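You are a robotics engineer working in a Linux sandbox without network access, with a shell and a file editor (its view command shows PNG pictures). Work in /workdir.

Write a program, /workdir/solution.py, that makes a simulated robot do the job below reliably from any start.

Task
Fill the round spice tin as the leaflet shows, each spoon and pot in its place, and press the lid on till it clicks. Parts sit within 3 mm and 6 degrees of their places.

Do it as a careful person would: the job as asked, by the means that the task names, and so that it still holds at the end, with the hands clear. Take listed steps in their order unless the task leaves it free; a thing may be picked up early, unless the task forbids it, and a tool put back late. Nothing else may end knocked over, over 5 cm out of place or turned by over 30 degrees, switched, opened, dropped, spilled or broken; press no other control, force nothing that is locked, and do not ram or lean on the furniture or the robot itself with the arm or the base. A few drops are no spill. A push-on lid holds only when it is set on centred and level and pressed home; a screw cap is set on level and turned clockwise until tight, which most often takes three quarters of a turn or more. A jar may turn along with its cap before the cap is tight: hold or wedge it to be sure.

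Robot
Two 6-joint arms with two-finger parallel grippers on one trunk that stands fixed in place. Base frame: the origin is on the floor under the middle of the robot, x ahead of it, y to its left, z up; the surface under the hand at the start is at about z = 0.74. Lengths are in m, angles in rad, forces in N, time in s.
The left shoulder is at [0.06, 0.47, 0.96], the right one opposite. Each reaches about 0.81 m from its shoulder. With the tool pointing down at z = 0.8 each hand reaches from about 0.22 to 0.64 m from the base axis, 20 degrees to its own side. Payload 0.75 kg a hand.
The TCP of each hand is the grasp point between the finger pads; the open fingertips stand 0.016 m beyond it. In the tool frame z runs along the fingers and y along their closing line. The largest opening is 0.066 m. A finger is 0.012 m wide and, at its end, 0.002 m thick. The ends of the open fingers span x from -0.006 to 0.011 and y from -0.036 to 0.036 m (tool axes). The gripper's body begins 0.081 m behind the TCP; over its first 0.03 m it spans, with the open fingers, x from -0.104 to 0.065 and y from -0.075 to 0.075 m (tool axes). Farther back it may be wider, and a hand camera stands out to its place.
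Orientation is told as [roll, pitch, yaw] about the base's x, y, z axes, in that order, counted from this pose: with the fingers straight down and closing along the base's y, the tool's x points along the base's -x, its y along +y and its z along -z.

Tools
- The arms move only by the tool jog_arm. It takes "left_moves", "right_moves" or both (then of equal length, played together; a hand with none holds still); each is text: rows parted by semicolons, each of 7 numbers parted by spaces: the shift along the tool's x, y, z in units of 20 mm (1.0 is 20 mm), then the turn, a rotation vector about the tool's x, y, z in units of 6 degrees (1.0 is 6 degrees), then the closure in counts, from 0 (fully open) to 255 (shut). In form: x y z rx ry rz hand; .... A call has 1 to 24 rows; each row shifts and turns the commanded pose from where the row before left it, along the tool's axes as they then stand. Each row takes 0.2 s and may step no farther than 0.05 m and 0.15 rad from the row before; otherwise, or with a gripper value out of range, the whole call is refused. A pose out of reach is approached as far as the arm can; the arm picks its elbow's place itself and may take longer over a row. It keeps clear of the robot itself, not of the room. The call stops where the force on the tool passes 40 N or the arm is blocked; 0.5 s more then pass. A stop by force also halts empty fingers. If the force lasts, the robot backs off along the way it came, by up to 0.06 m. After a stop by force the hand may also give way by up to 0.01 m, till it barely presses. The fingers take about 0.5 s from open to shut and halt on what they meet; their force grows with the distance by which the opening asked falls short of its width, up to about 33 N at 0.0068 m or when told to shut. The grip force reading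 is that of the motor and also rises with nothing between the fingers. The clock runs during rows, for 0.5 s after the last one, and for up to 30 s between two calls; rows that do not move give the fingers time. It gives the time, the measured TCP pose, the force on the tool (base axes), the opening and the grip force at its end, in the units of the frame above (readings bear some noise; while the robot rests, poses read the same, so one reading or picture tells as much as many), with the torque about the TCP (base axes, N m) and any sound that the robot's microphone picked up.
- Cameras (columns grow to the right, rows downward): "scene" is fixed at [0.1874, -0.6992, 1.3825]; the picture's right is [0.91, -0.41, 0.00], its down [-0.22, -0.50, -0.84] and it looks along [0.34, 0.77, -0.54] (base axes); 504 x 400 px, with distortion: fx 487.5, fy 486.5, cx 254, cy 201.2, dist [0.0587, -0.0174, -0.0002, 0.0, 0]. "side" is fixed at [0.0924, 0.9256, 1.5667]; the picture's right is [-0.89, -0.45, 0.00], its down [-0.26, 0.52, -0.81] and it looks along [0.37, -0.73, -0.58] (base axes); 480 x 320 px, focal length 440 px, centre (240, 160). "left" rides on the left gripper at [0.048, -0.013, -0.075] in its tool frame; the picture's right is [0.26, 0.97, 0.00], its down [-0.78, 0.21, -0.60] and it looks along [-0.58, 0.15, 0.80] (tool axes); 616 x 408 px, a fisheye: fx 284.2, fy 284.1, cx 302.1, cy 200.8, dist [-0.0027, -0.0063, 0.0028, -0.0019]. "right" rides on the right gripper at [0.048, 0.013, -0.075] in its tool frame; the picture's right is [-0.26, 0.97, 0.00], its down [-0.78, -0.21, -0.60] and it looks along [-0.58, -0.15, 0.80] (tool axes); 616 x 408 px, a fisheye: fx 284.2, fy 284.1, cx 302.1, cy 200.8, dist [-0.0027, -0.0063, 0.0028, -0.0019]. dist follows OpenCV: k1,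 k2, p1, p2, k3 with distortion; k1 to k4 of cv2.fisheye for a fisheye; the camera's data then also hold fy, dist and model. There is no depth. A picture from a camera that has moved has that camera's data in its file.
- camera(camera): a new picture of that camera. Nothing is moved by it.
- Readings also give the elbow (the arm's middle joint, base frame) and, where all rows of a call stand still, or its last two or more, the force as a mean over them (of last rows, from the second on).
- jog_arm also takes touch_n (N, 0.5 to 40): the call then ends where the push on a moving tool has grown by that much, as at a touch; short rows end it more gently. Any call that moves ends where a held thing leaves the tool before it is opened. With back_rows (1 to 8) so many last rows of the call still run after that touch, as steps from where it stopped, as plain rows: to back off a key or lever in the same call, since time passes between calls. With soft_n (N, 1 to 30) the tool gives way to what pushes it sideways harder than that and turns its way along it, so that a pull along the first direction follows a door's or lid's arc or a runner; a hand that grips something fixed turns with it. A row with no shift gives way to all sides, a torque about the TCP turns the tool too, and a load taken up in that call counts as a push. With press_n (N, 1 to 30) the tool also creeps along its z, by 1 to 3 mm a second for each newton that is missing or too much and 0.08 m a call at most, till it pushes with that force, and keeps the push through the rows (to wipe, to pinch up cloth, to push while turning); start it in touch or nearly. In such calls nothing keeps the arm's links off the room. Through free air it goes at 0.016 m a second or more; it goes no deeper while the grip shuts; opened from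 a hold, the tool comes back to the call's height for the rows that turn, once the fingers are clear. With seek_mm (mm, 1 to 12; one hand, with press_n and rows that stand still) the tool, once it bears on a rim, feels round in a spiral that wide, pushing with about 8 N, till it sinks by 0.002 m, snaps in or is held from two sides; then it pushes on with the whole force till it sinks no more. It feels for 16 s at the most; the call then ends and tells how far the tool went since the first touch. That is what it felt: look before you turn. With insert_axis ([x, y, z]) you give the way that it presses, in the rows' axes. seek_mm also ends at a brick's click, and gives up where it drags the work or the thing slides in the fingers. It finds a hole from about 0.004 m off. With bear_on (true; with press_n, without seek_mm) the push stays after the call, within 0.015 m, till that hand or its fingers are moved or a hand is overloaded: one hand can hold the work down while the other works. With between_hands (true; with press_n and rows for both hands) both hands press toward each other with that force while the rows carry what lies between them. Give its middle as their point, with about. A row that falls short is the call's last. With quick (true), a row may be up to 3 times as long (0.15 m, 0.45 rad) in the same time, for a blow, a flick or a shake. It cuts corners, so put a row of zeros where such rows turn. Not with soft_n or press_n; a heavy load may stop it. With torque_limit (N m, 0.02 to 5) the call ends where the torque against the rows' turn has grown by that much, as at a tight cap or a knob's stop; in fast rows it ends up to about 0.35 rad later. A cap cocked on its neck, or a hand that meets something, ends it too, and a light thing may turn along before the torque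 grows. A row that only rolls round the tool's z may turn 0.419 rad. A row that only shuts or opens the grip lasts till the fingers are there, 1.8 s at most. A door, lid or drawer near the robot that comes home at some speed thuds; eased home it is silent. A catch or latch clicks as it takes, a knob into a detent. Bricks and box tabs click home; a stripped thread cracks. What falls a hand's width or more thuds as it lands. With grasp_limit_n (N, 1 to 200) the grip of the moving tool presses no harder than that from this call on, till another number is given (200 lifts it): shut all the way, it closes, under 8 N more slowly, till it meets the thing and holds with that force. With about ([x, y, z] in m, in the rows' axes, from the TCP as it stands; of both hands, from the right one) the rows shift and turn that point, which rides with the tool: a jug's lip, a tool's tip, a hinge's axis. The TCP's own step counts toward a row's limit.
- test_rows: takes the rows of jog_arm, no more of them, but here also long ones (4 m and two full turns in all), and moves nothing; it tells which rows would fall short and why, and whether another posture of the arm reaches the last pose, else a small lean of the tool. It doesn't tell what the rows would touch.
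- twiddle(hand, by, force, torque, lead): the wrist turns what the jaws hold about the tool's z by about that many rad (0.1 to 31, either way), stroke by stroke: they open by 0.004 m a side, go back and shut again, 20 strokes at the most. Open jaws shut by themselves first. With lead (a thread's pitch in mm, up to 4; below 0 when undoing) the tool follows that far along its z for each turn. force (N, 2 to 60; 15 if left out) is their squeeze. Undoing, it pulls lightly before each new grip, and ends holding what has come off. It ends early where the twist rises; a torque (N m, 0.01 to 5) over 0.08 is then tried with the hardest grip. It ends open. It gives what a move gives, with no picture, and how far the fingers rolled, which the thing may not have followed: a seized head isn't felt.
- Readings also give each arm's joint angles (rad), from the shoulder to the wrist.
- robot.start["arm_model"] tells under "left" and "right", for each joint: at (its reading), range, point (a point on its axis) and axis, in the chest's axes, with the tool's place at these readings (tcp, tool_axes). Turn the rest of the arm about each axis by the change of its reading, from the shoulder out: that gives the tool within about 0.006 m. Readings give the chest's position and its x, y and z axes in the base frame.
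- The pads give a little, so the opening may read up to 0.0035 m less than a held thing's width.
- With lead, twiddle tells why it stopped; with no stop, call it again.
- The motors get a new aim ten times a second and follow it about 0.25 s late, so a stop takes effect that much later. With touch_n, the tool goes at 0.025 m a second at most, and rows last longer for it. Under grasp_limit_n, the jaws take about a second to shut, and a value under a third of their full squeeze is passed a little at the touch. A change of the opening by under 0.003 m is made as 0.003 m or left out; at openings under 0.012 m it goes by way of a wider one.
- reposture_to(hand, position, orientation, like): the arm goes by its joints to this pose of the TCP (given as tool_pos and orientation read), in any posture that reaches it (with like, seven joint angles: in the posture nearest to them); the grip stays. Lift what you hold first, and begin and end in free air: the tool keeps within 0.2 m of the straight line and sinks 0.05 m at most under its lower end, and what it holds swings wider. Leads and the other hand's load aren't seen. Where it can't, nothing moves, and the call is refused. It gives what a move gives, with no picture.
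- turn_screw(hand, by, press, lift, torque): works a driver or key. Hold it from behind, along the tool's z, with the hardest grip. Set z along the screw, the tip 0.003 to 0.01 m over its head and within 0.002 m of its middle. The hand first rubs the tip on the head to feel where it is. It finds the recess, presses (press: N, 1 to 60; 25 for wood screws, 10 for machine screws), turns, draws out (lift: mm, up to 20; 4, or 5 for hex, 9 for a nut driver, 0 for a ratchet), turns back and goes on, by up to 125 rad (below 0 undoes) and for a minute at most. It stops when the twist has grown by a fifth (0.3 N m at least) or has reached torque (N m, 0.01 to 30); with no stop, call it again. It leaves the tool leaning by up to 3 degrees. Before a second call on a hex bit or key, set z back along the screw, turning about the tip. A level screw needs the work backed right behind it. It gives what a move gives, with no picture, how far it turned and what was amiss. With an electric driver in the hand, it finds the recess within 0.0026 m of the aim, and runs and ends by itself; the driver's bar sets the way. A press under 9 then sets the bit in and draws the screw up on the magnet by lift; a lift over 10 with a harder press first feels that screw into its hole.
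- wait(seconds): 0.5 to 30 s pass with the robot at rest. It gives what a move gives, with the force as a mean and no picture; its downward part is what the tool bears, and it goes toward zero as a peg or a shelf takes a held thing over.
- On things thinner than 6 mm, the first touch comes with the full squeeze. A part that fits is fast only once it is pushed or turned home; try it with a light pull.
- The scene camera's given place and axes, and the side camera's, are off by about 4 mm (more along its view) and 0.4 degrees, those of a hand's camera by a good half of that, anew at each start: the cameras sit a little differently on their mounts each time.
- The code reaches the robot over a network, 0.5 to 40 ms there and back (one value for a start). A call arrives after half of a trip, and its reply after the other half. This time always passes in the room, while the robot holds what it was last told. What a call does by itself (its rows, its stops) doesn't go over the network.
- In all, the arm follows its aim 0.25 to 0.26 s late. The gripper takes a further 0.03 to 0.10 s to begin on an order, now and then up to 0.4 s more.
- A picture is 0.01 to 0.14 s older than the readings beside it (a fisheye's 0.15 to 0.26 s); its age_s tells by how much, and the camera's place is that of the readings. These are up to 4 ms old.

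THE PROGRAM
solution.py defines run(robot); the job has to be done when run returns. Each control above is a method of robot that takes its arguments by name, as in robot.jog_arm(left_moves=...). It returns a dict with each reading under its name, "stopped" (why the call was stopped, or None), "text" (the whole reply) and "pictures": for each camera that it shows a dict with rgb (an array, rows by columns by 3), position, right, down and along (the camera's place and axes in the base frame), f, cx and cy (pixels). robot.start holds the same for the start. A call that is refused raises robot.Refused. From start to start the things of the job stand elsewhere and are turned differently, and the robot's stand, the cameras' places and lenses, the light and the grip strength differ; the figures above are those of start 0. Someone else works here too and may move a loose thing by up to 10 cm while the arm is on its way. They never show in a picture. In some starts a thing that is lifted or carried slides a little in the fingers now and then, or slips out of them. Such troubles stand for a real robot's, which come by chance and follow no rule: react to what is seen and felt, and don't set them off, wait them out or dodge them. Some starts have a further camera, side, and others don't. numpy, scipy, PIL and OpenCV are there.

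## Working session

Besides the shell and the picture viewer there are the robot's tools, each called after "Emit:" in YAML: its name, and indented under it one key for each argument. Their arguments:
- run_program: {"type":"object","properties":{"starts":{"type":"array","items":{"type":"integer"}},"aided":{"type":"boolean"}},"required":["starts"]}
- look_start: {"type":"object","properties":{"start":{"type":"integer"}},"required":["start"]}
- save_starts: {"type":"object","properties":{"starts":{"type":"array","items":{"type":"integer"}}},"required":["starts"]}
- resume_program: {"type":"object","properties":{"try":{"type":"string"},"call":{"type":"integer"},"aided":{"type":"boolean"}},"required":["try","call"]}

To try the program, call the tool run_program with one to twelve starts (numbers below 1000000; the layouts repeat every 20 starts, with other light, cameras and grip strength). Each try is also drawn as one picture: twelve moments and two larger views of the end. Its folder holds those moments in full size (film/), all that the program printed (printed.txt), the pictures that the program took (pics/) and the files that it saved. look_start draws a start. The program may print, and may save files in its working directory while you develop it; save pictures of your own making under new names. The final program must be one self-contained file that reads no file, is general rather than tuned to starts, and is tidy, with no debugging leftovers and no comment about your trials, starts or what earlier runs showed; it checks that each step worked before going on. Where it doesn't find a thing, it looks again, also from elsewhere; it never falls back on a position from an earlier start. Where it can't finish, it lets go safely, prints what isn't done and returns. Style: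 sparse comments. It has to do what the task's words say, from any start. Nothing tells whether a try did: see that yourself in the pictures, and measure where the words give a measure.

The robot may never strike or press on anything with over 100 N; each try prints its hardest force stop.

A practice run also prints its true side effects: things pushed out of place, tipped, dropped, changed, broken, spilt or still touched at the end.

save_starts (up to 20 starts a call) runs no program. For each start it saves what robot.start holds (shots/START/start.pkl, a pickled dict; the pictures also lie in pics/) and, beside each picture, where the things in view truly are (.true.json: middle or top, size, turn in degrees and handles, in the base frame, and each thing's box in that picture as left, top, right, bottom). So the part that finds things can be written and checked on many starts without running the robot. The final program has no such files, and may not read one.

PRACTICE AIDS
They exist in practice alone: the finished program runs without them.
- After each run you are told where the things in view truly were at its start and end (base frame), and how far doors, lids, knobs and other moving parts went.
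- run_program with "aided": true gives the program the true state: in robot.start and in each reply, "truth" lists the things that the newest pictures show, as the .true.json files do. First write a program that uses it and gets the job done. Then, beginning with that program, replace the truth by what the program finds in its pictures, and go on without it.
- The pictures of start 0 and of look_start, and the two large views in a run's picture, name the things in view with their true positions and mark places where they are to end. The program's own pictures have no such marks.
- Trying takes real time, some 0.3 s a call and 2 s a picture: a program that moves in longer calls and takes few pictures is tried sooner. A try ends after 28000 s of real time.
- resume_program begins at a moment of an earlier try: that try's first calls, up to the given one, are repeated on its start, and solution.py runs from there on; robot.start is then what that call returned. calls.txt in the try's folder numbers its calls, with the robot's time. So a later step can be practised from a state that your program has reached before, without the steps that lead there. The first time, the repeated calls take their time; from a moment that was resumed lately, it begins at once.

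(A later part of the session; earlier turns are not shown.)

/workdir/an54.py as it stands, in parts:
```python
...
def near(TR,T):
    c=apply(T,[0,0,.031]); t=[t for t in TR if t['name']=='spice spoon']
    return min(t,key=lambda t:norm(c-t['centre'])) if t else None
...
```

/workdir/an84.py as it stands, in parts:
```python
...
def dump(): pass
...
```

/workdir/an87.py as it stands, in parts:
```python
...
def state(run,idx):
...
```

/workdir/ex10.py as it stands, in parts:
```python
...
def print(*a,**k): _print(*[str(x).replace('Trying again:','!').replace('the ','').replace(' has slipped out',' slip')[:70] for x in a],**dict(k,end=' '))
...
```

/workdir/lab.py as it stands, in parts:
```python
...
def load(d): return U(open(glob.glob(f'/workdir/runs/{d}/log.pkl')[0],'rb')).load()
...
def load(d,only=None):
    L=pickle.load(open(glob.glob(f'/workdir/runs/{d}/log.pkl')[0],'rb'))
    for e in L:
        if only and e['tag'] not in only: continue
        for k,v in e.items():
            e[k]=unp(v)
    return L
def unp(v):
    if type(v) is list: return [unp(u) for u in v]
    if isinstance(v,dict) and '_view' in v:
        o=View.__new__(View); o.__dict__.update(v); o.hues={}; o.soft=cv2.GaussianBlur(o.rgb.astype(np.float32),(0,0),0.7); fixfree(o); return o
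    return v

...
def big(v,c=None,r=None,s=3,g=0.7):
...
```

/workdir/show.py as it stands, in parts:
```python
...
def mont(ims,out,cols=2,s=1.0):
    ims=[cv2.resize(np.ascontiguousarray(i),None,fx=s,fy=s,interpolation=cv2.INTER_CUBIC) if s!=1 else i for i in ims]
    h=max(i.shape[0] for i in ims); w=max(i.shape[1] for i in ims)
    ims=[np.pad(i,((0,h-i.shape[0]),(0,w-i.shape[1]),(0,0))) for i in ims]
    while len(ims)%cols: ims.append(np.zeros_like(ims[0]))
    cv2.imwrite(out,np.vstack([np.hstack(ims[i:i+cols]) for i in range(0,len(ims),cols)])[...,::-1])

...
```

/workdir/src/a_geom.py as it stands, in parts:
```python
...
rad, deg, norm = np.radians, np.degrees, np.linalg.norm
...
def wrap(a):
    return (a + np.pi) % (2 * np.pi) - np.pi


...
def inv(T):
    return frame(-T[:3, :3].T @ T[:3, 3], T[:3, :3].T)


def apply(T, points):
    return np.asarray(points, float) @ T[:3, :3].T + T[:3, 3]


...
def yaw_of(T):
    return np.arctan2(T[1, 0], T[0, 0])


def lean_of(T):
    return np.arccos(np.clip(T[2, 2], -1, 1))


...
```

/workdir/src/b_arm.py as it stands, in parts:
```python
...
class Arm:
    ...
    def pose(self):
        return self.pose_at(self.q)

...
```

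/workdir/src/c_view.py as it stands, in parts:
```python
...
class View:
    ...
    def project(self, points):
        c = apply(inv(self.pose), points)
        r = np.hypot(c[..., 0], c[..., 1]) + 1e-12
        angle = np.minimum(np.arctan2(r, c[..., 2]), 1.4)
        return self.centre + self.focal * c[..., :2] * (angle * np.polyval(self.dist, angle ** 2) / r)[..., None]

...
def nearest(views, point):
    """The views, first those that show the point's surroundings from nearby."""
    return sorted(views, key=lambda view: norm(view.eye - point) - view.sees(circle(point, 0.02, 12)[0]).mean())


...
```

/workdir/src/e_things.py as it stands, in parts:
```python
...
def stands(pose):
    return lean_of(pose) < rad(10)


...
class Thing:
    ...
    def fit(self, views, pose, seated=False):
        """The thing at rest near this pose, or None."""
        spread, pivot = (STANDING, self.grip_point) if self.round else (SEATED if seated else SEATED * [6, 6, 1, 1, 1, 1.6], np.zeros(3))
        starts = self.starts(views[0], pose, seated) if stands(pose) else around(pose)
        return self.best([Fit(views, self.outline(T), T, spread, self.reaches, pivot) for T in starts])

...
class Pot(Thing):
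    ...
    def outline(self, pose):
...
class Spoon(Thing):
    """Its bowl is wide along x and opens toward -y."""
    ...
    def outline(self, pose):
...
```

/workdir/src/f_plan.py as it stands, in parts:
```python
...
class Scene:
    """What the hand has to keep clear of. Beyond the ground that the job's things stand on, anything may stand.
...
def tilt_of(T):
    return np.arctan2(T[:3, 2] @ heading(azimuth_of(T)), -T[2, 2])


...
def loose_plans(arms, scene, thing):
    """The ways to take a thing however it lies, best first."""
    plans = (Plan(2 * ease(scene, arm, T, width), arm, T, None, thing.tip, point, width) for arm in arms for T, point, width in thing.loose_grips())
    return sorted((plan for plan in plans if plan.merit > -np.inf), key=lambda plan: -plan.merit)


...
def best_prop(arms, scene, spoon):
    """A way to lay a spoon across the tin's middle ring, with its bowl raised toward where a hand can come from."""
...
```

Emit:
run_program:
  starts: [63,64,65,66,67,68]
  aided: true

```text
start 63: the program ran to its end; ended at 1031 s after 507 calls; force stops 0; side effects: none; picture: runs/033_start63/film.png
truly, at the start (base frame, m): spice tin middle [0.411, -0.119, 0.762], turned -78.0 degrees; salt pot middle [0.396, 0.145, 0.767], turned 105.0 degrees; chilli pot middle [0.534, 0.048, 0.767], turned 80.0 degrees; turmeric pot middle [0.301, 0.126, 0.767], turned 86.0 degrees; cardamom pot middle [0.328, 0.047, 0.767], turned 91.0 degrees; cumin pot middle [0.558, 0.143, 0.767], turned 80.0 degrees; pepper pot middle [0.447, 0.046, 0.767], turned 100.0 degrees; coriander pot middle [0.479, 0.141, 0.767], turned 80.0 degrees; spice spoon middle [0.661, 0.125, 0.779], turned -86.0 degrees; spice spoon middle [0.666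, 0.055, 0.779], turned -86.0 degrees; spice tin lid middle [0.649, -0.115, 0.772], turned 90.0 degrees; mister pump middle [0.409, 0.215, 0.817], turned -90.0 degrees; mister cap middle [0.33, 0.225, 0.765], turned 90.0 degrees; kulfi cone middle [0.426, -0.319, 0.764], turned -90.0 degrees; cone lid middle [0.317, -0.33, 0.75], turned 90.0 degrees; spray button middle [0.33, 0.288, 0.756], turned -90.0 degrees
truly, at the end (base frame, m): spice tin middle [0.409, -0.118, 0.762], turned -79.0 degrees; salt pot middle [0.396, 0.145, 0.767], turned 105.0 degrees; chilli pot middle [0.534, 0.048, 0.767], turned 80.0 degrees; turmeric pot middle [0.301, 0.126, 0.767], turned 86.0 degrees; cardamom pot middle [0.328, 0.047, 0.767], turned 91.0 degrees; cumin pot middle [0.558, 0.143, 0.767], turned 80.0 degrees; pepper pot middle [0.447, 0.046, 0.767], turned 100.0 degrees; coriander pot middle [0.479, 0.141, 0.767], turned 80.0 degrees; spice spoon middle [0.679, 0.103, 0.751], turned 84.0 degrees; spice spoon middle [0.384, -0.192, 0.775], turned -80.0 degrees; spice tin lid middle [0.649, -0.115, 0.772], turned 90.0 degrees; mister pump middle [0.409, 0.215, 0.817], turned -90.0 degrees; mister bottle middle [0.39, 0.362, 0.81], turned -90.0 degrees; spray button middle [0.33, 0.288, 0.756], turned -90.0 degrees; mister cap middle [0.33, 0.225, 0.765], turned 90.0 degrees; kulfi cone middle [0.426, -0.319, 0.764], turned -90.0 degrees
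! spoon slip sp- sp+ ! no grip was found for spoon ! no grip was found for spoon ! no grip was found for spoon ! no grip was found for spoon ! no grip was found for spoon ! no grip was found for spoon ! no grip was found for spoon Not done: spoon is not in its place; salt pot is not in its place; car

start 64: the program ran to its end; ended at 1858 s after 1113 calls; force stops 0; side effects: none; picture: runs/033_start64/film.png
truly, at the start (base frame, m): spice tin middle [0.41, -0.118, 0.762], turned -99.0 degrees; salt pot middle [0.403, 0.124, 0.767], turned 120.0 degrees; chilli pot middle [0.486, 0.053, 0.767], turned 86.0 degrees; turmeric pot middle [0.299, 0.141, 0.767], turned 84.0 degrees; cardamom pot middle [0.297, 0.055, 0.767], turned 96.0 degrees; cumin pot middle [0.559, 0.152, 0.767], turned 94.0 degrees; pepper pot middle [0.378, 0.043, 0.767], turned 91.0 degrees; coriander pot middle [0.485, 0.125, 0.767], turned 90.0 degrees; spice spoon middle [0.663, 0.129, 0.779], turned -94.0 degrees; spice spoon middle [0.658, 0.059, 0.779], turned -94.0 degrees; spice tin lid middle [0.655, -0.113, 0.772], turned 89.0 degrees; mister pump middle [0.409, 0.215, 0.817], turned -90.0 degrees; kulfi cone middle [0.426, -0.319, 0.764], turned -90.0 degrees; cone lid middle [0.317, -0.33, 0.75], turned 90.0 degrees; mister cap middle [0.33, 0.225, 0.765], turned 90.0 degrees; cone rest middle [0.425, -0.355, 0.746], turned -90.0 degrees
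truly, at the end (base frame, m): spice tin middle [0.416, -0.112, 0.762], turned -98.0 degrees; salt pot middle [0.416, -0.112, 0.771], turned -159.0 degrees; chilli pot middle [0.407, -0.177, 0.771], turned 60.0 degrees; turmeric pot middle [0.466, -0.153, 0.771], turned -134.0 degrees; cardamom pot middle [0.476, -0.088, 0.771], turned -21.0 degrees; cumin pot middle [0.426, -0.048, 0.771], turned -34.0 degrees; pepper pot middle [0.365, -0.073, 0.771], turned 100.0 degrees; coriander pot middle [0.356, -0.136, 0.771], turned -78.0 degrees; spice spoon middle [0.369, -0.174, 0.775], turned -98.0 degrees; spice spoon middle [0.339, -0.101, 0.775], turned -100.0 degrees; spice tin lid middle [0.416, -0.112, 0.806], turned 40.0 degrees; mister pump middle [0.409, 0.215, 0.817], turned -90.0 degrees; mister bottle middle [0.39, 0.362, 0.81], turned -90.0 degrees; kulfi cone middle [0.426, -0.319, 0.764], turned -90.0 degrees; cone lid middle [0.317, -0.33, 0.75], turned 90.0 degrees; spray button middle [0.33, 0.288, 0.756], turned -90.0 degrees
sp- sp+ ! spoon slip sp- sp- sp- sp- ! right arm was stopped: stopped in row 2 (right hand): held thing left  sp- sp- sp- sp- sp+ sa+ ca+ ! turmeric pot is not where it was tu+ ch- ch+ co- co+ pe+ cu+ sp+ li+ The tin is filled and its lid has clicked home.

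start 65: the program ran to its end; ended at 1069 s after 518 calls; force stops 0; side effects: none; picture: runs/033_start65/film.png
truly, at the start (base frame, m): spice tin middle [0.391, -0.125, 0.762], turned -93.0 degrees; salt pot middle [0.403, 0.143, 0.767], turned 106.0 degrees; chilli pot middle [0.524, 0.029, 0.767], turned 75.0 degrees; turmeric pot middle [0.312, 0.139, 0.767], turned 79.0 degrees; cardamom pot middle [0.319, 0.028, 0.767], turned 117.0 degrees; cumin pot middle [0.554, 0.142, 0.767], turned 95.0 degrees; pepper pot middle [0.406, 0.059, 0.767], turned 74.0 degrees; coriander pot middle [0.48, 0.141, 0.767], turned 77.0 degrees; spice spoon middle [0.685, 0.141, 0.779], turned -95.0 degrees; spice spoon middle [0.68, 0.071, 0.779], turned -95.0 degrees; spice tin lid middle [0.649, -0.136, 0.772], turned 91.0 degrees; mister pump middle [0.409, 0.215, 0.817], turned -90.0 degrees; mister cap middle [0.33, 0.225, 0.765], turned 90.0 degrees; spray button middle [0.33, 0.288, 0.756], turned -90.0 degrees; mister collar middle [0.41, 0.28, 0.76], turned 90.0 degrees; mister board middle [0.375, 0.3, 0.786], turned -90.0 degrees
truly, at the end (base frame, m): spice tin middle [0.388, -0.125, 0.762], turned -94.0 degrees; salt pot middle [0.403, 0.143, 0.767], turned 106.0 degrees; chilli pot middle [0.524, 0.029, 0.767], turned 75.0 degrees; turmeric pot middle [0.312, 0.139, 0.767], turned 79.0 degrees; cardamom pot middle [0.319, 0.028, 0.767], turned 117.0 degrees; cumin pot middle [0.554, 0.142, 0.767], turned 95.0 degrees; pepper pot middle [0.406, 0.059, 0.767], turned 74.0 degrees; coriander pot middle [0.48, 0.141, 0.767], turned 77.0 degrees; spice spoon middle [0.616, 0.069, 0.744], turned -22.0 degrees; spice spoon middle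 [0.345, -0.19, 0.775], turned -94.0 degrees; spice tin lid middle [0.649, -0.136, 0.772], turned 91.0 degrees; mister pump middle [0.409, 0.215, 0.817], turned -90.0 degrees; mister bottle middle [0.39, 0.362, 0.81], turned -90.0 degrees; spray button middle [0.33, 0.288, 0.756], turned -90.0 degrees; kulfi cone middle [0.426, -0.319, 0.764], turned -90.0 degrees; cone lid middle [0.317, -0.33, 0.75], turned 90.0 degrees
! spoon slip sp- sp- sp- sp+ ! no grip was found for spoon ! no grip was found for spoon ! no grip was found for spoon ! no grip was found for spoon ! no grip was found for spoon ! no grip was found for spoon ! no grip was found for spoon Not done: spoon is not in its place; salt pot is not in its place; car

start 66: the program ran to its end; ended at 942 s after 469 calls; force stops 0; side effects: none; picture: runs/033_start66/film.png
truly, at the start (base frame, m): spice tin middle [0.404, -0.112, 0.762], turned -98.0 degrees; salt pot middle [0.41, 0.127, 0.767], turned 97.0 degrees; chilli pot middle [0.486, 0.053, 0.767], turned 102.0 degrees; turmeric pot middle [0.331, 0.135, 0.767], turned 99.0 degrees; cardamom pot middle [0.318, 0.048, 0.767], turned 107.0 degrees; cumin pot middle [0.56, 0.116, 0.767], turned 84.0 degrees; pepper pot middle [0.404, 0.045, 0.767], turned 94.0 degrees; coriander pot middle [0.484, 0.142, 0.767], turned 88.0 degrees; spice spoon middle [0.677, 0.136, 0.779], turned -106.0 degrees; spice spoon middle [0.658, 0.069, 0.779], turned -106.0 degrees; spice tin lid middle [0.641, -0.12, 0.772], turned 88.0 degrees; mister pump middle [0.409, 0.215, 0.817], turned -90.0 degrees; mister cap middle [0.33, 0.225, 0.765], turned 90.0 degrees; spray button middle [0.33, 0.288, 0.756], turned -90.0 degrees; mister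 collar middle [0.41, 0.28, 0.76], turned 90.0 degrees; mister board middle [0.375, 0.3, 0.786], turned -90.0 degrees
truly, at the end (base frame, m): spice tin middle [0.404, -0.112, 0.762], turned -98.0 degrees; salt pot middle [0.41, 0.127, 0.767], turned 97.0 degrees; chilli pot middle [0.486, 0.053, 0.767], turned 102.0 degrees; turmeric pot middle [0.331, 0.135, 0.767], turned 99.0 degrees; cardamom pot middle [0.318, 0.048, 0.767], turned 107.0 degrees; cumin pot middle [0.56, 0.116, 0.767], turned 84.0 degrees; pepper pot middle [0.404, 0.045, 0.767], turned 94.0 degrees; coriander pot middle [0.484, 0.142, 0.767], turned 88.0 degrees; spice spoon middle [0.357, -0.173, 0.775], turned -100.0 degrees; spice spoon middle [0.603, 0.01, 0.744], turned 126.0 degrees; spice tin lid middle [0.641, -0.12, 0.772], turned 88.0 degrees; mister pump middle [0.409, 0.215, 0.817], turned -90.0 degrees; mister bottle middle [0.39, 0.362, 0.81], turned -90.0 degrees; spray button middle [0.33, 0.288, 0.756], turned -90.0 degrees; mister cap middle [0.33, 0.225, 0.765], turned 90.0 degrees; mister collar middle [0.41, 0.28, 0.76], turned 90.0 degrees
sp- sp- sp+ ! spoon slip ! spoon was not gripped ! no grip was found for spoon ! no grip was found for spoon ! no grip was found for spoon ! no grip was found for spoon ! no grip was found for spoon Not done: spoon is not in its place; salt pot is not in its place; car

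start 67: the program ran to its end; ended at 1045 s after 515 calls; force stops 0; side effects: none; picture: runs/033_start67/film.png
truly, at the start (base frame, m): spice tin middle [0.403, -0.106, 0.762], turned -94.0 degrees; salt pot middle [0.396, 0.147, 0.767], turned 85.0 degrees; chilli pot middle [0.51, 0.045, 0.767], turned 100.0 degrees; turmeric pot middle [0.303, 0.118, 0.767], turned 88.0 degrees; cardamom pot middle [0.316, 0.044, 0.767], turned 92.0 degrees; cumin pot middle [0.558, 0.146, 0.767], turned 99.0 degrees; pepper pot middle [0.408, 0.053, 0.767], turned 85.0 degrees; coriander pot middle [0.479, 0.123, 0.767], turned 97.0 degrees; spice spoon middle [0.653, 0.136, 0.779], turned -78.0 degrees; spice spoon middle [0.668, 0.068, 0.779], turned -78.0 degrees; spice tin lid middle [0.642, -0.107, 0.772], turned 90.0 degrees; mister pump middle [0.409, 0.215, 0.817], turned -90.0 degrees; mister cap middle [0.33, 0.225, 0.765], turned 90.0 degrees; mister bottle middle [0.39, 0.362, 0.81], turned -90.0 degrees; mister collar middle [0.41, 0.28, 0.76], turned 90.0 degrees; spray button middle [0.33, 0.288, 0.756], turned -90.0 degrees
truly, at the end (base frame, m): spice tin middle [0.403, -0.105, 0.762], turned -95.0 degrees; salt pot middle [0.396, 0.147, 0.767], turned 85.0 degrees; chilli pot middle [0.51, 0.045, 0.767], turned 100.0 degrees; turmeric pot middle [0.303, 0.118, 0.767], turned 88.0 degrees; cardamom pot middle [0.316, 0.044, 0.767], turned 92.0 degrees; cumin pot middle [0.555, 0.132, 0.767], turned 95.0 degrees; pepper pot middle [0.408, 0.053, 0.767], turned 85.0 degrees; coriander pot middle [0.479, 0.123, 0.767], turned 97.0 degrees; spice spoon middle [0.652, 0.165, 0.752], turned -39.0 degrees; spice spoon middle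 [0.359, -0.169, 0.775], turned -95.0 degrees; spice tin lid middle [0.642, -0.107, 0.772], turned 90.0 degrees; mister pump middle [0.409, 0.215, 0.817], turned -90.0 degrees; mister bottle middle [0.39, 0.362, 0.81], turned -90.0 degrees; spray button middle [0.33, 0.288, 0.756], turned -90.0 degrees; mister cap middle [0.33, 0.225, 0.765], turned 90.0 degrees; kulfi cone middle [0.426, -0.319, 0.764], turned -90.0 degrees
! spoon slip sp- sp+ ! no grip was found for spoon ! spoon was not gripped ! no grip was found for spoon ! no grip was found for spoon ! no grip was found for spoon ! no grip was found for spoon ! no grip was found for spoon Not done: spoon is not in its place; salt pot is not in its place; car

start 68: the program ran to its end; ended at 986 s after 476 calls; force stops 0; side effects: none; picture: runs/033_start68/film.png
truly, at the start (base frame, m): spice tin middle [0.394, -0.115, 0.762], turned -90.0 degrees; salt pot middle [0.403, 0.112, 0.767], turned 86.0 degrees; chilli pot middle [0.534, 0.046, 0.767], turned 121.0 degrees; turmeric pot middle [0.325, 0.12, 0.767], turned 80.0 degrees; cardamom pot middle [0.307, 0.039, 0.767], turned 79.0 degrees; cumin pot middle [0.558, 0.138, 0.767], turned 83.0 degrees; pepper pot middle [0.434, 0.041, 0.767], turned 89.0 degrees; coriander pot middle [0.483, 0.122, 0.767], turned 92.0 degrees; spice spoon middle [0.646, 0.127, 0.779], turned -65.0 degrees; spice spoon middle [0.675, 0.064, 0.779], turned -65.0 degrees; spice tin lid middle [0.628, -0.133, 0.772], turned 93.0 degrees; mister pump middle [0.409, 0.215, 0.817], turned -90.0 degrees; mister cap middle [0.33, 0.225, 0.765], turned 90.0 degrees; spray button middle [0.33, 0.288, 0.756], turned -90.0 degrees; mister collar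 middle [0.41, 0.28, 0.76], turned 90.0 degrees; mister board middle [0.375, 0.3, 0.786], turned -90.0 degrees
truly, at the end (base frame, m): spice tin middle [0.394, -0.115, 0.762], turned -90.0 degrees; salt pot middle [0.403, 0.112, 0.767], turned 86.0 degrees; chilli pot middle [0.534, 0.046, 0.767], turned 121.0 degrees; turmeric pot middle [0.325, 0.12, 0.767], turned 80.0 degrees; cardamom pot middle [0.307, 0.039, 0.767], turned 79.0 degrees; cumin pot middle [0.558, 0.138, 0.767], turned 83.0 degrees; pepper pot middle [0.434, 0.041, 0.767], turned 89.0 degrees; coriander pot middle [0.483, 0.122, 0.767], turned 92.0 degrees; spice spoon middle [0.596, 0.09, 0.744], turned -63.0 degrees; spice spoon middle [0.355, -0.183, 0.775], turned -92.0 degrees; spice tin lid middle [0.628, -0.133, 0.772], turned 93.0 degrees; mister pump middle [0.409, 0.215, 0.817], turned -90.0 degrees; mister cap middle [0.33, 0.225, 0.765], turned 90.0 degrees; cone lid middle [0.317, -0.33, 0.75], turned 90.0 degrees; kulfi cone middle [0.426, -0.319, 0.764], turned -90.0 degrees; mister board middle [0.375, 0.3, 0.786], turned -90.0 degrees
! spoon slip sp- sp+ ! no grip was found for spoon ! no grip was found for spoon ! no grip was found for spoon ! no grip was found for spoon ! no grip was found for spoon ! no grip was found for spoon ! no grip was found for spoon Not done: spoon is not in its place; salt pot is not in its place; car
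```

```bash
cd /workdir && cat > an90.py <<'EOF'
from an87 import *
np.set_printoptions(precision=0)
for run in sys.argv[1:]:
    L,arms,things,tin,ground=state(run,10**6); del L
    sp=[t for t in things[:2] if t.pose is not None and not stands(t.pose)]
    if not sp: print(run,'none'); continue
    th=sp[0]; print(run,1e3*apply(th.pose,th.middle),'lean %.0f top toward %.0f'%(deg(lean_of(th.pose)),deg(np.arctan2(th.pose[1,2],th.pose[0,2]))))
    others=[t for t in things if t is not th]; near=sorted([t for t in others if t.pose is not None],key=lambda t:norm((t.pose-th.pose)[:2,3]))
    for name,keep in [('all',others)]+[('no '+t.name[:3],[u for u in others if u is not t]) for t in near[:3]]+[('no pots',[t for t in others if not isinstance(t,Pot)]),('none',[])]:
        sc=Scene(tin,keep,[],ground); P=loose_plans(arms,sc,th)
        print('   ',name,len(P),[(p.arm.name[0],round(float(p.merit),1),round(deg(tilt_of(p.start))),round(1e3*p.point[2])) for p in P[:2]],bool(P and best_prop(arms,sc,th)))
EOF
python3 an90.py 033_start63 033_start65 033_start66 033_start67 033_start68
```

```text
033_start63 [653. 110. 758.] lean 82 top toward 175
    all 9 [('l', -9.0, 32, 51), ('l', -9.0, 32, 51)] True
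    no cum 33 [('l', -3.9, 48, 51), ('l', -4.5, 40, 51)] True
    no chi 10 [('l', -9.0, 32, 51), ('l', -9.0, 32, 51)] True
    no lid 9 [('l', -9.0, 32, 51), ('l', -9.0, 32, 51)] True
    no pots 37 [('l', -3.7, 56, 51), ('l', -3.8, 48, 51)] True
    none 37 [('l', -3.7, 56, 51), ('l', -3.8, 48, 51)] True
033_start65 [607.  42. 745.] lean 90 top toward -113
    all 0 [] False
    no cum 3 [('l', -12.6, 48, 51), ('l', -13.7, 56, 51)] True
    no chi 0 [] False
    no cor 0 [] False
    no pots 3 [('l', -12.6, 48, 51), ('l', -13.7, 56, 51)] True
    none 3 [('l', -12.6, 48, 51), ('l', -13.7, 56, 51)] True
033_start66 [591.   4. 745.] lean 90 top toward -145
    all 0 [] False
    no cum 0 [] False
    no chi 0 [] False
    no lid 1 [('r', -10.5, 40, 51)] True
    no pots 0 [] False
    none 1 [('r', -10.5, 40, 51)] True
033_start67 [636. 155. 752.] lean 87 top toward -131
    all 3 [('l', -11.9, -24, 51), ('l', -14.4, 32, 51)] True
    no cum 15 [('l', -5.2, 48, 51), ('l', -5.2, 48, 51)] True
    no cor 5 [('l', -11.9, -24, 51), ('l', -13.5, -32, 51)] True
    no chi 3 [('l', -11.9, -24, 51), ('l', -14.4, 32, 51)] True
    no pots 25 [('l', -5.2, 48, 51), ('l', -5.2, 56, 51)] True
    none 25 [('l', -5.2, 48, 51), ('l', -5.2, 56, 51)] True
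033_start68 [582.  81. 745.] lean 90 top toward -154
    all 0 [] False
    no cum 1 [('l', -8.9, 32, 9)] True
    no chi 1 [('l', -10.0, 40, 51)] True
    no cor 0 [] False
    no pots 42 [('l', -6.1, 32, 51), ('l', -6.3, 32, 51)] True
    none 42 [('l', -6.1, 32, 51), ('l', -6.3, 32, 51)] True
```

```bash
cd /workdir && python3 lv.py 033_start64 t | grep -v "fit lid\| tin 0\|SITS [^s]" | cut -c1-150 | awk '$1>255' | head -75
```

```text
261 # 188 fit spoon 0.50/23 n8 [ 362.2 -179.2  744.6] yaw -79 lean 4.7 d [-0.1  0.4  0.2] | err [0.3 0.4 0.5] yaw -79 tilt 5
262 # 188 SITS spoon [-0.1  2.6  0.1] [-4.8  0.9 20.2]
267 # 192 gripped 0.0077
268 # 192 MSG stem [-0.5  5.1]
287 # 207 fit spoon 0.66/88 n8 [ 362.1 -179.5  743.8] yaw -100 lean 0.0 d [-0.1 -0.   0.9] | err [ 0.1 -0.5 -0.2] yaw -100 tilt 0
288 # 207 SITS spoon [-0.  -0.   0.9] [ 0.   0.1 -0.6]
290 # 207 PLAN spoon left merit -6.0 tilt 52 az -55 -> -104 tilt 52
296 # 212 fit spoon 0.69/33 n16 [655.1  63.9 747.6] yaw -85 lean 0.6 d [-1.4  5.  -0.4] | err [-1.9  2.2 -0.4] yaw -87 tilt 0
304 # 219 fit spoon 0.77/48 n16 [653.8  65.1 747.5] yaw -86 lean 0.1 d [-1.3  1.2 -0. ] | err [-3.1  3.2 -0.5] yaw -87 tilt 0
308 # 222 gripped 0.0059
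314 # 227 fit spoon 0.80/41 n16 [655.1  63.5 747.1] yaw -52 lean 0.4 d [-0.  -0.7 -0.4] | err [-0.9  0.7 -0.9] yaw -51 tilt 0
322 # 234 fit spoon 0.52/32 n16 [665.4  53.6 747.4] yaw 123 lean 2.0 d [-4.   4.5  0.3] | err [ 8.3 -9.4 -0.6] yaw -51 tilt 0
327 # 238 gripped 0.0023
328 # 238 MSG stem [ 10.6 -12.5]
339 # 248 MSG turn 150 merit -4.9 az -124
345 # 253 MSG DROP spoon 3
346 # 253 MSG the spoon has slipped out
391 # 291 fit spoon 0.44/27 n16 [787.2 144.  748. ] yaw 137 lean 1.6 d [-0.   1.2  0. ] | err [258.5 109.8  35. ] yaw -37 tilt 88
392 # 291 fit spoon 0.52/31 n16 [788.9 141.  748.2] yaw -118 lean 1.4 d [2.9 0.6 0.2] | err [260.6 106.3  35.2] yaw -37 tilt 88
393 # 291 fit spoon 0.53/33 n16 [785.8 130.8 748.2] yaw 82 lean 1.2 d [3.4 2.4 0.2] | err [257.5  95.8  35.2] yaw -37 tilt 88
394 # 291 MSG assign spoon [0.31]
405 # 291 MSG assign lid [0.54]
406 # 291 SEARCH spoon 0.80 [513.1  12.3 741.3] yaw 144 lean 82.6 | err [1.8 2.4 1.3] yaw -37 tilt 88
408 # 291 PLAN prop right merit -9.4 tilt 32 az 70 -> -60 tilt 32
415 # 297 fit spoon 0.51/39 n7 [519.9  19.6 745. ] yaw 146 lean 92.4 d [ 8.6  5.  -0. ] | err [ 8.4 10.1 -0.4] yaw -37 tilt 88
424 # 305 fit spoon 0.52/32 n7 [517.3  18.  745.3] yaw 145 lean 89.7 d [-1.1  1.   0.3] | err [6.2 8.3 1.4] yaw -37 tilt 88
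432 # 312 gripped 0.0054
475 # 353 MSG assign spoon []
483 # 353 MSG assign lid [0.52]
484 # 353 SEARCH spoon 0.80 [397.5 -98.  747.3] yaw -152 lean 73.7 | err [0.4 0.3 2. ] yaw -151 tilt 75
487 # 353 PLAN spoon right merit -8.0 tilt 34 az 121 -> -9 tilt -40
494 # 359 fit spoon 0.76/56 n7 [399.3 -98.3 747.3] yaw -152 lean 75.1 d [ 4.9 -0.3  0. ] | err [ 1.6 -0.7  1.2] yaw -151 tilt 75
499 # 363 fit spoon 0.78/32 n7 [398.5 -99.  747.2] yaw -150 lean 75.0 d [-0.8 -0.7 -0.1] | err [ 1.3 -1.   1.3] yaw -151 tilt 75
503 # 366 gripped 0.0182
504 # 366 MSG turn 170 merit -2.7 az -16
520 # 378 fit spoon 0.57/50 n10 [ 338.8 -104.7  782.7] yaw 71 lean 2.5 d [-6.6 -0.  -2. ] | err [0.1 0.4 1.7] yaw 75 tilt 1
537 # 392 fit spoon 0.50/22 n5 [ 336.5 -107.1  752.9] yaw 72 lean 5.0 d [-4.7 -2.3 -0.2] | err [ 0.4 -1.7  1.8] yaw 76 tilt 2
538 # 392 down [-3.2 -3.3  6.8] lean 5.0
546 # 397 fit spoon 0.49/43 n10 [ 334.9 -103.7  783.8] yaw 72 lean 0.7 d [-1.1  4.6 -0.1] | err [ 0.1 -0.   1.8] yaw 76 tilt 1
559 # 407 fit spoon 0.45/20 n5 [ 336.2 -107.9  753.9] yaw 71 lean 1.4 d [-11.9   1.3  -1.4] | err [ 0.6 -1.4  1.9] yaw 76 tilt 3
560 # 407 down [-1.8 -4.   7.4] lean 1.4
568 # 412 fit spoon 0.42/37 n10 [ 331.4 -106.8  782.3] yaw 72 lean 3.8 d [11.3 -1.5 -3. ] | err [ 0.2 -0.8  0.2] yaw 76 tilt 3
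580 # 421 fit spoon 0.41/18 n5 [ 333.1 -108.3  753.6] yaw 72 lean 1.7 d [ 1.2 -3.   0. ] | err [ 1.1 -2.4  0.6] yaw 76 tilt 1
581 # 421 down [-2.9 -1.6  8.4] lean 1.6
599 # 435 fit spoon 0.63/95 n8 [ 333.7 -105.7  743.8] yaw 77 lean 0.7 d [-0.6 -0.   1.6] | err [ 1.5 -0.1 -0.2] yaw 76 tilt 0
600 # 435 SITS spoon [-0.8 -0.2  1.6] [ -0.7  -1.3 174.3]
602 # 435 PLAN square 50 right merit -13.5 tilt 0 az 29 -> 29 tilt 0
607 # 438 fit spoon 0.52/27 n8 [ 333.8 -106.   743.3] yaw 77 lean 0.2 d [-0.3  0.1  0.1] | err [ 1.7 -0.1 -0.7] yaw 76 tilt 0
608 # 438 SITS spoon [-0.3  0.   0.1] [ -0.3  -0.2 174.5]
616 # 444 fit spoon 0.54/30 n8 [ 333.7 -104.9  744.8] yaw 78 lean 1.4 d [-0.1  0.8  0.2] | err [1.5 0.4 0.8] yaw 76 tilt 0
617 # 444 SITS spoon [-0.2  0.2  0.2] [ -0.4  -2.  175.6]
620 # 446 gripped 0.0077
621 # 446 MSG stem [-1.1  1. ]
637 # 458 fit spoon 0.64/84 n8 [ 333.6 -106.2  743.2] yaw 31 lean 4.2 d [-0.5 -0.2  1.1] | err [ 0.5 -1.1 -0.9] yaw 29 tilt 6
638 # 458 SITS spoon [-2.2 -0.9  1. ] [ -3.7  -4.1 128.4]
640 # 458 PLAN square 50 right merit -13.5 tilt 0 az -17 -> -17 tilt 0
645 # 461 fit spoon 0.56/28 n8 [ 333.7 -105.8  743.5] yaw 30 lean 4.0 d [-0.5 -0.2  0.1] | err [ 0.7 -0.8 -0.6] yaw 29 tilt 6
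646 # 461 SITS spoon [-2.1 -1.   0. ] [ -3.   -3.8 127.4]
652 # 465 fit spoon 0.49/28 n8 [ 333.4 -105.7  744.8] yaw 28 lean 4.6 d [-0.2 -0.2  0.2] | err [ 0.1 -0.7  0.7] yaw 29 tilt 6
653 # 465 SITS spoon [-2.1 -1.   0.1] [ -3.6  -4.6 125.7]
658 # 469 gripped 0.0076
659 # 469 MSG stem [-4.1 -1.6]
677 # 483 fit spoon 0.64/87 n8 [ 333.6 -108.4  744. ] yaw -16 lean 4.2 d [0.4 0.  1.3] | err [ 0.9 -0.5 -0.1] yaw -17 tilt 5
678 # 483 SITS spoon [1.5 1.6 1.2] [-1.3  4.4 80.9]
680 # 483 PLAN square 50 right merit -13.9 tilt 0 az 116 -> 116 tilt 0
685 # 486 fit spoon 0.73/30 n8 [ 333.6 -107.9  743.8] yaw -14 lean 4.4 d [0.2 0.6 0. ] | err [ 1.1  0.  -0.3] yaw -17 tilt 5
686 # 486 SITS spoon [ 1.3  2.1 -0.1] [-0.6  4.7 82.7]
693 # 491 fit spoon 0.56/24 n8 [ 334.2 -107.4  743.1] yaw -14 lean 4.4 d [0.1 0.4 0.5] | err [ 1.   0.8 -0.9] yaw -17 tilt 5
694 # 491 SITS spoon [0.9 2.3 0.4] [-2.7  4.3 83. ]
697 # 493 gripped 0.0144
698 # 493 MSG stem [2.1 4.8]
699 # 494 jog_arm right 857.0 stopped in row 2 (right hand): the held thing left the tool; the commanded pose is now the measured one [ 335.6 -104.2  
700 # 494 MSG the right arm was stopped: stopped in row 2 (right hand): the held thing left the tool; the commanded pose is now the measured one
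712 # 500 MSG turn 0 merit -1.0 az 32
727 # 511 fit spoon 0.72/63 n10 [332.6 -98.8 776.9] yaw -98 lean 6.4 d [-3.8  5.2  1.9] | err [0.4 1.3 0.7] yaw -149 tilt 6
```

```bash
cd /workdir && cat > an91.py <<'EOF'
from lv import *
run=sys.argv[1]; L=load(run,['x']); TR=[]; prev=None; out=[]; n=0
for i,e in enumerate(L):
    if e['tag']=='call':
        n=e['n']
        if e['r'].get('truth'): TR=e['r']['truth']
    if e['tag']=='fit' and e['name']=='spoon' and e['n']==16 and TR and L[i-1]['tag']=='call' and L[i+1]['tag']=='call':
        c=apply(e['T'],[0,0,.031]); t=[t for t in TR if t['name'].endswith('spoon')]
        if not t: continue
        t=min(t,key=lambda t:norm(c-t['centre']))
        if prev is not None and n-prev[1]<12 and norm((prev[0]-e['T'])[:2,3])<.03 and not any(x['tag']=='gripped' for x in L[prev[2]:i]):
            out.append(dict(run=run,i=i,v=e['v'],w=prev[3],before=prev[0],T=e['T'],c=np.array(t['centre']),yaw=t['yaw']))
        prev=(e['T'],n,i,e['v'])
import pickle; pickle.dump(out,open('/tmp/sp_%s.pkl'%run,'wb'))
EOF
for r in $(ls runs | grep '^0\(2[5679]\|3\)'); do python3 an91.py $r 2>/dev/null; done; cat > an92.py <<'EOF'
from lv import *
D=[d for f in sorted(glob.glob('/tmp/sp_*.pkl')) for d in pickle.load(open(f,'rb'))]; print(len(D))
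err=lambda T,d:(apply(T,[0,0,.031])-d['c'])[:2]*1e3
dy=lambda T,d:deg(wrap(yaw_of(T)-rad(d['yaw'])))
for d in D:
    j=1e3*norm((d['T']-d['before'])[:2,3])
    if j>3.5 or abs(dy(d['T'],d))>20 or abs(dy(d['before'],d))>20: print(d['run'],d['i'],'jump %.1f'%j,'first',err(d['before'],d).round(1),round(dy(d['before'],d)),'second',err(d['T'],d).round(1),round(dy(d['T'],d)))
EOF
python3 an92.py
```

```text
119
025_start25 297 jump 4.2 first [-0.1 -5.2] -1 second [-3.3 -4.2] 4
025_start34 176 jump 3.7 first [-2.1  2.9] 0 second [-5.5  4.7] 3
026_start40 172 jump 5.1 first [5.5 3.9] -1 second [2.6 6.8] 1
026_start42 165 jump 5.7 first [0.1 5.6] -1 second [-3.3  8.3] 3
026_start46 164 jump 6.2 first [3.6 3.9] -1 second [0.8 7.6] 1
027_start50 181 jump 6.7 first [-0.2  4.1] 0 second [3.1 0.8] -4
027_start50 310 jump 3.5 first [2.2 3.4] 0 second [-0.4  5.6] 2
027_start52 177 jump 6.0 first [1.1 2.1] -2 second [ 3.6 -0.6] -1
027_start53 163 jump 4.8 first [ 3.4 -9.2] -3 second [ 0.3 -5.8] 2
027_start53 268 jump 4.0 first [ 1.3 -8. ] -1 second [ 3.2 -9.3] -1
027_start54 170 jump 5.1 first [-1.4  2.4] -1 second [0.8 0.3] -3
032_start58 438 jump 3.6 first [ 0.5 -1.1] 2 second [-1.9 -1.7] 1
032_start62 396 jump 4.8 first [-0.7  4.6] 0 second [2.  2.7] -1
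033_start64 166 jump 4.6 first [-2.9  3.6] 1 second [-4.9  5.5] 2
033_start64 181 jump 4.8 first [-1.9  0.9] -1 second [-0.4 -1.2] -4
033_start64 322 jump 14.3 first [-0.9  0.7] -1 second [ 8.3 -9.4] 174
033_start66 394 jump 1.8 first [-6.  15.9] 26 second [-7.5 17.7] -36
033_start67 282 jump 4.1 first [-1.9  4.4] 0 second [0.1 3.1] 0
033_start68 163 jump 4.7 first [3.8 0.6] 0 second [-0.5  3.6] 31
```

```bash
cd /workdir && cat > an93.py <<'EOF'
from lv import *
D=[d for f in sorted(glob.glob('/tmp/sp_*.pkl')) for d in pickle.load(open(f,'rb'))]
err=lambda T,d:(apply(T,[0,0,.031])-d['c'])[:2]*1e3
dy=lambda T,d:deg(wrap(yaw_of(T)-rad(d['yaw'])))
R=[]
for d in D:
    sp=Spoon(0); f=sp.fit([unp(d['v']),unp(d['w'])],d['before'])
    if not f: print(d['run'],d['i'],'none'); continue
    j=1e3*norm((f.pose-d['before'])[:2,3]); R.append([j,1e3*norm((f.pose-d['T'])[:2,3]),f.share,norm(err(f.pose,d)),norm(err(d['T'],d)),norm(err(d['before'],d)),abs(dy(f.pose,d)),abs(dy(d['T'],d))])
    if j>4.5 or abs(dy(f.pose,d))>15: print(d['run'],d['i'],'jump %.1f'%j,'first',err(d['before'],d).round(1),'second',err(d['T'],d).round(1),'both',err(f.pose,d).round(1),round(dy(f.pose,d)),'%.2f'%f.share)
print(np.percentile(R,[5,50,90,100],axis=0))
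EOF
python3 an93.py
```

```text
026_start42 181 jump 4.9 first [-3.1  8.6] second [-2.6  8. ] both [-1.7  7.3] 0 0.68
026_start44 184 jump 4.6 first [-2.7  1.5] second [-5.1  3.7] both [-1.2 -0.1] 1 0.66
033_start64 322 jump 5.2 first [-0.9  0.7] second [ 8.3 -9.4] both [ 0.5 -1.2] -2 0.63
033_start66 311 jump 6.1 first [2.3 6. ] second [0.9 5.4] both [-2.3  6.1] -176 0.53
033_start66 394 none
[[  0.31   0.31   0.52   1.06   1.61   0.99   0.1    0.22]
 [  0.96   2.39   0.64   4.91   5.73   4.87   0.9    1.52]
 [  3.88   5.37   0.73   7.67   8.93   8.1    3.03   4.08]
 [  6.14   9.21   0.81  10.48  12.56  11.56 176.04 173.91]]
```

```bash
cd /workdir && cat > an94.py <<'EOF'
from lv import *
ims=[]
for run in ['033_start63','033_start67','033_start65']:
    L=load(run,['x']); e=[e for e in L if e['tag']=='search'][-1]; V=unp([e for e in L if e['tag']=='survey'][-1]['views']); del L
    c=apply(e['T'],[0,0,.03])
    for v in nearest(V,c)[:2]:
        im,d=big(v,v.project(c),(100,70),2.5,.7); sp=Spoon(0)
        for p,_,_ in sp.outline(e['T'])(apply(inv(e['T']),v.eye)): d(v.project(apply(e['T'],p)),(255,0,255),.6)
        ims.append(im)
mont(ims,'v/a.png',2)
EOF
python3 an94.py
```

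```text
(no output)
```

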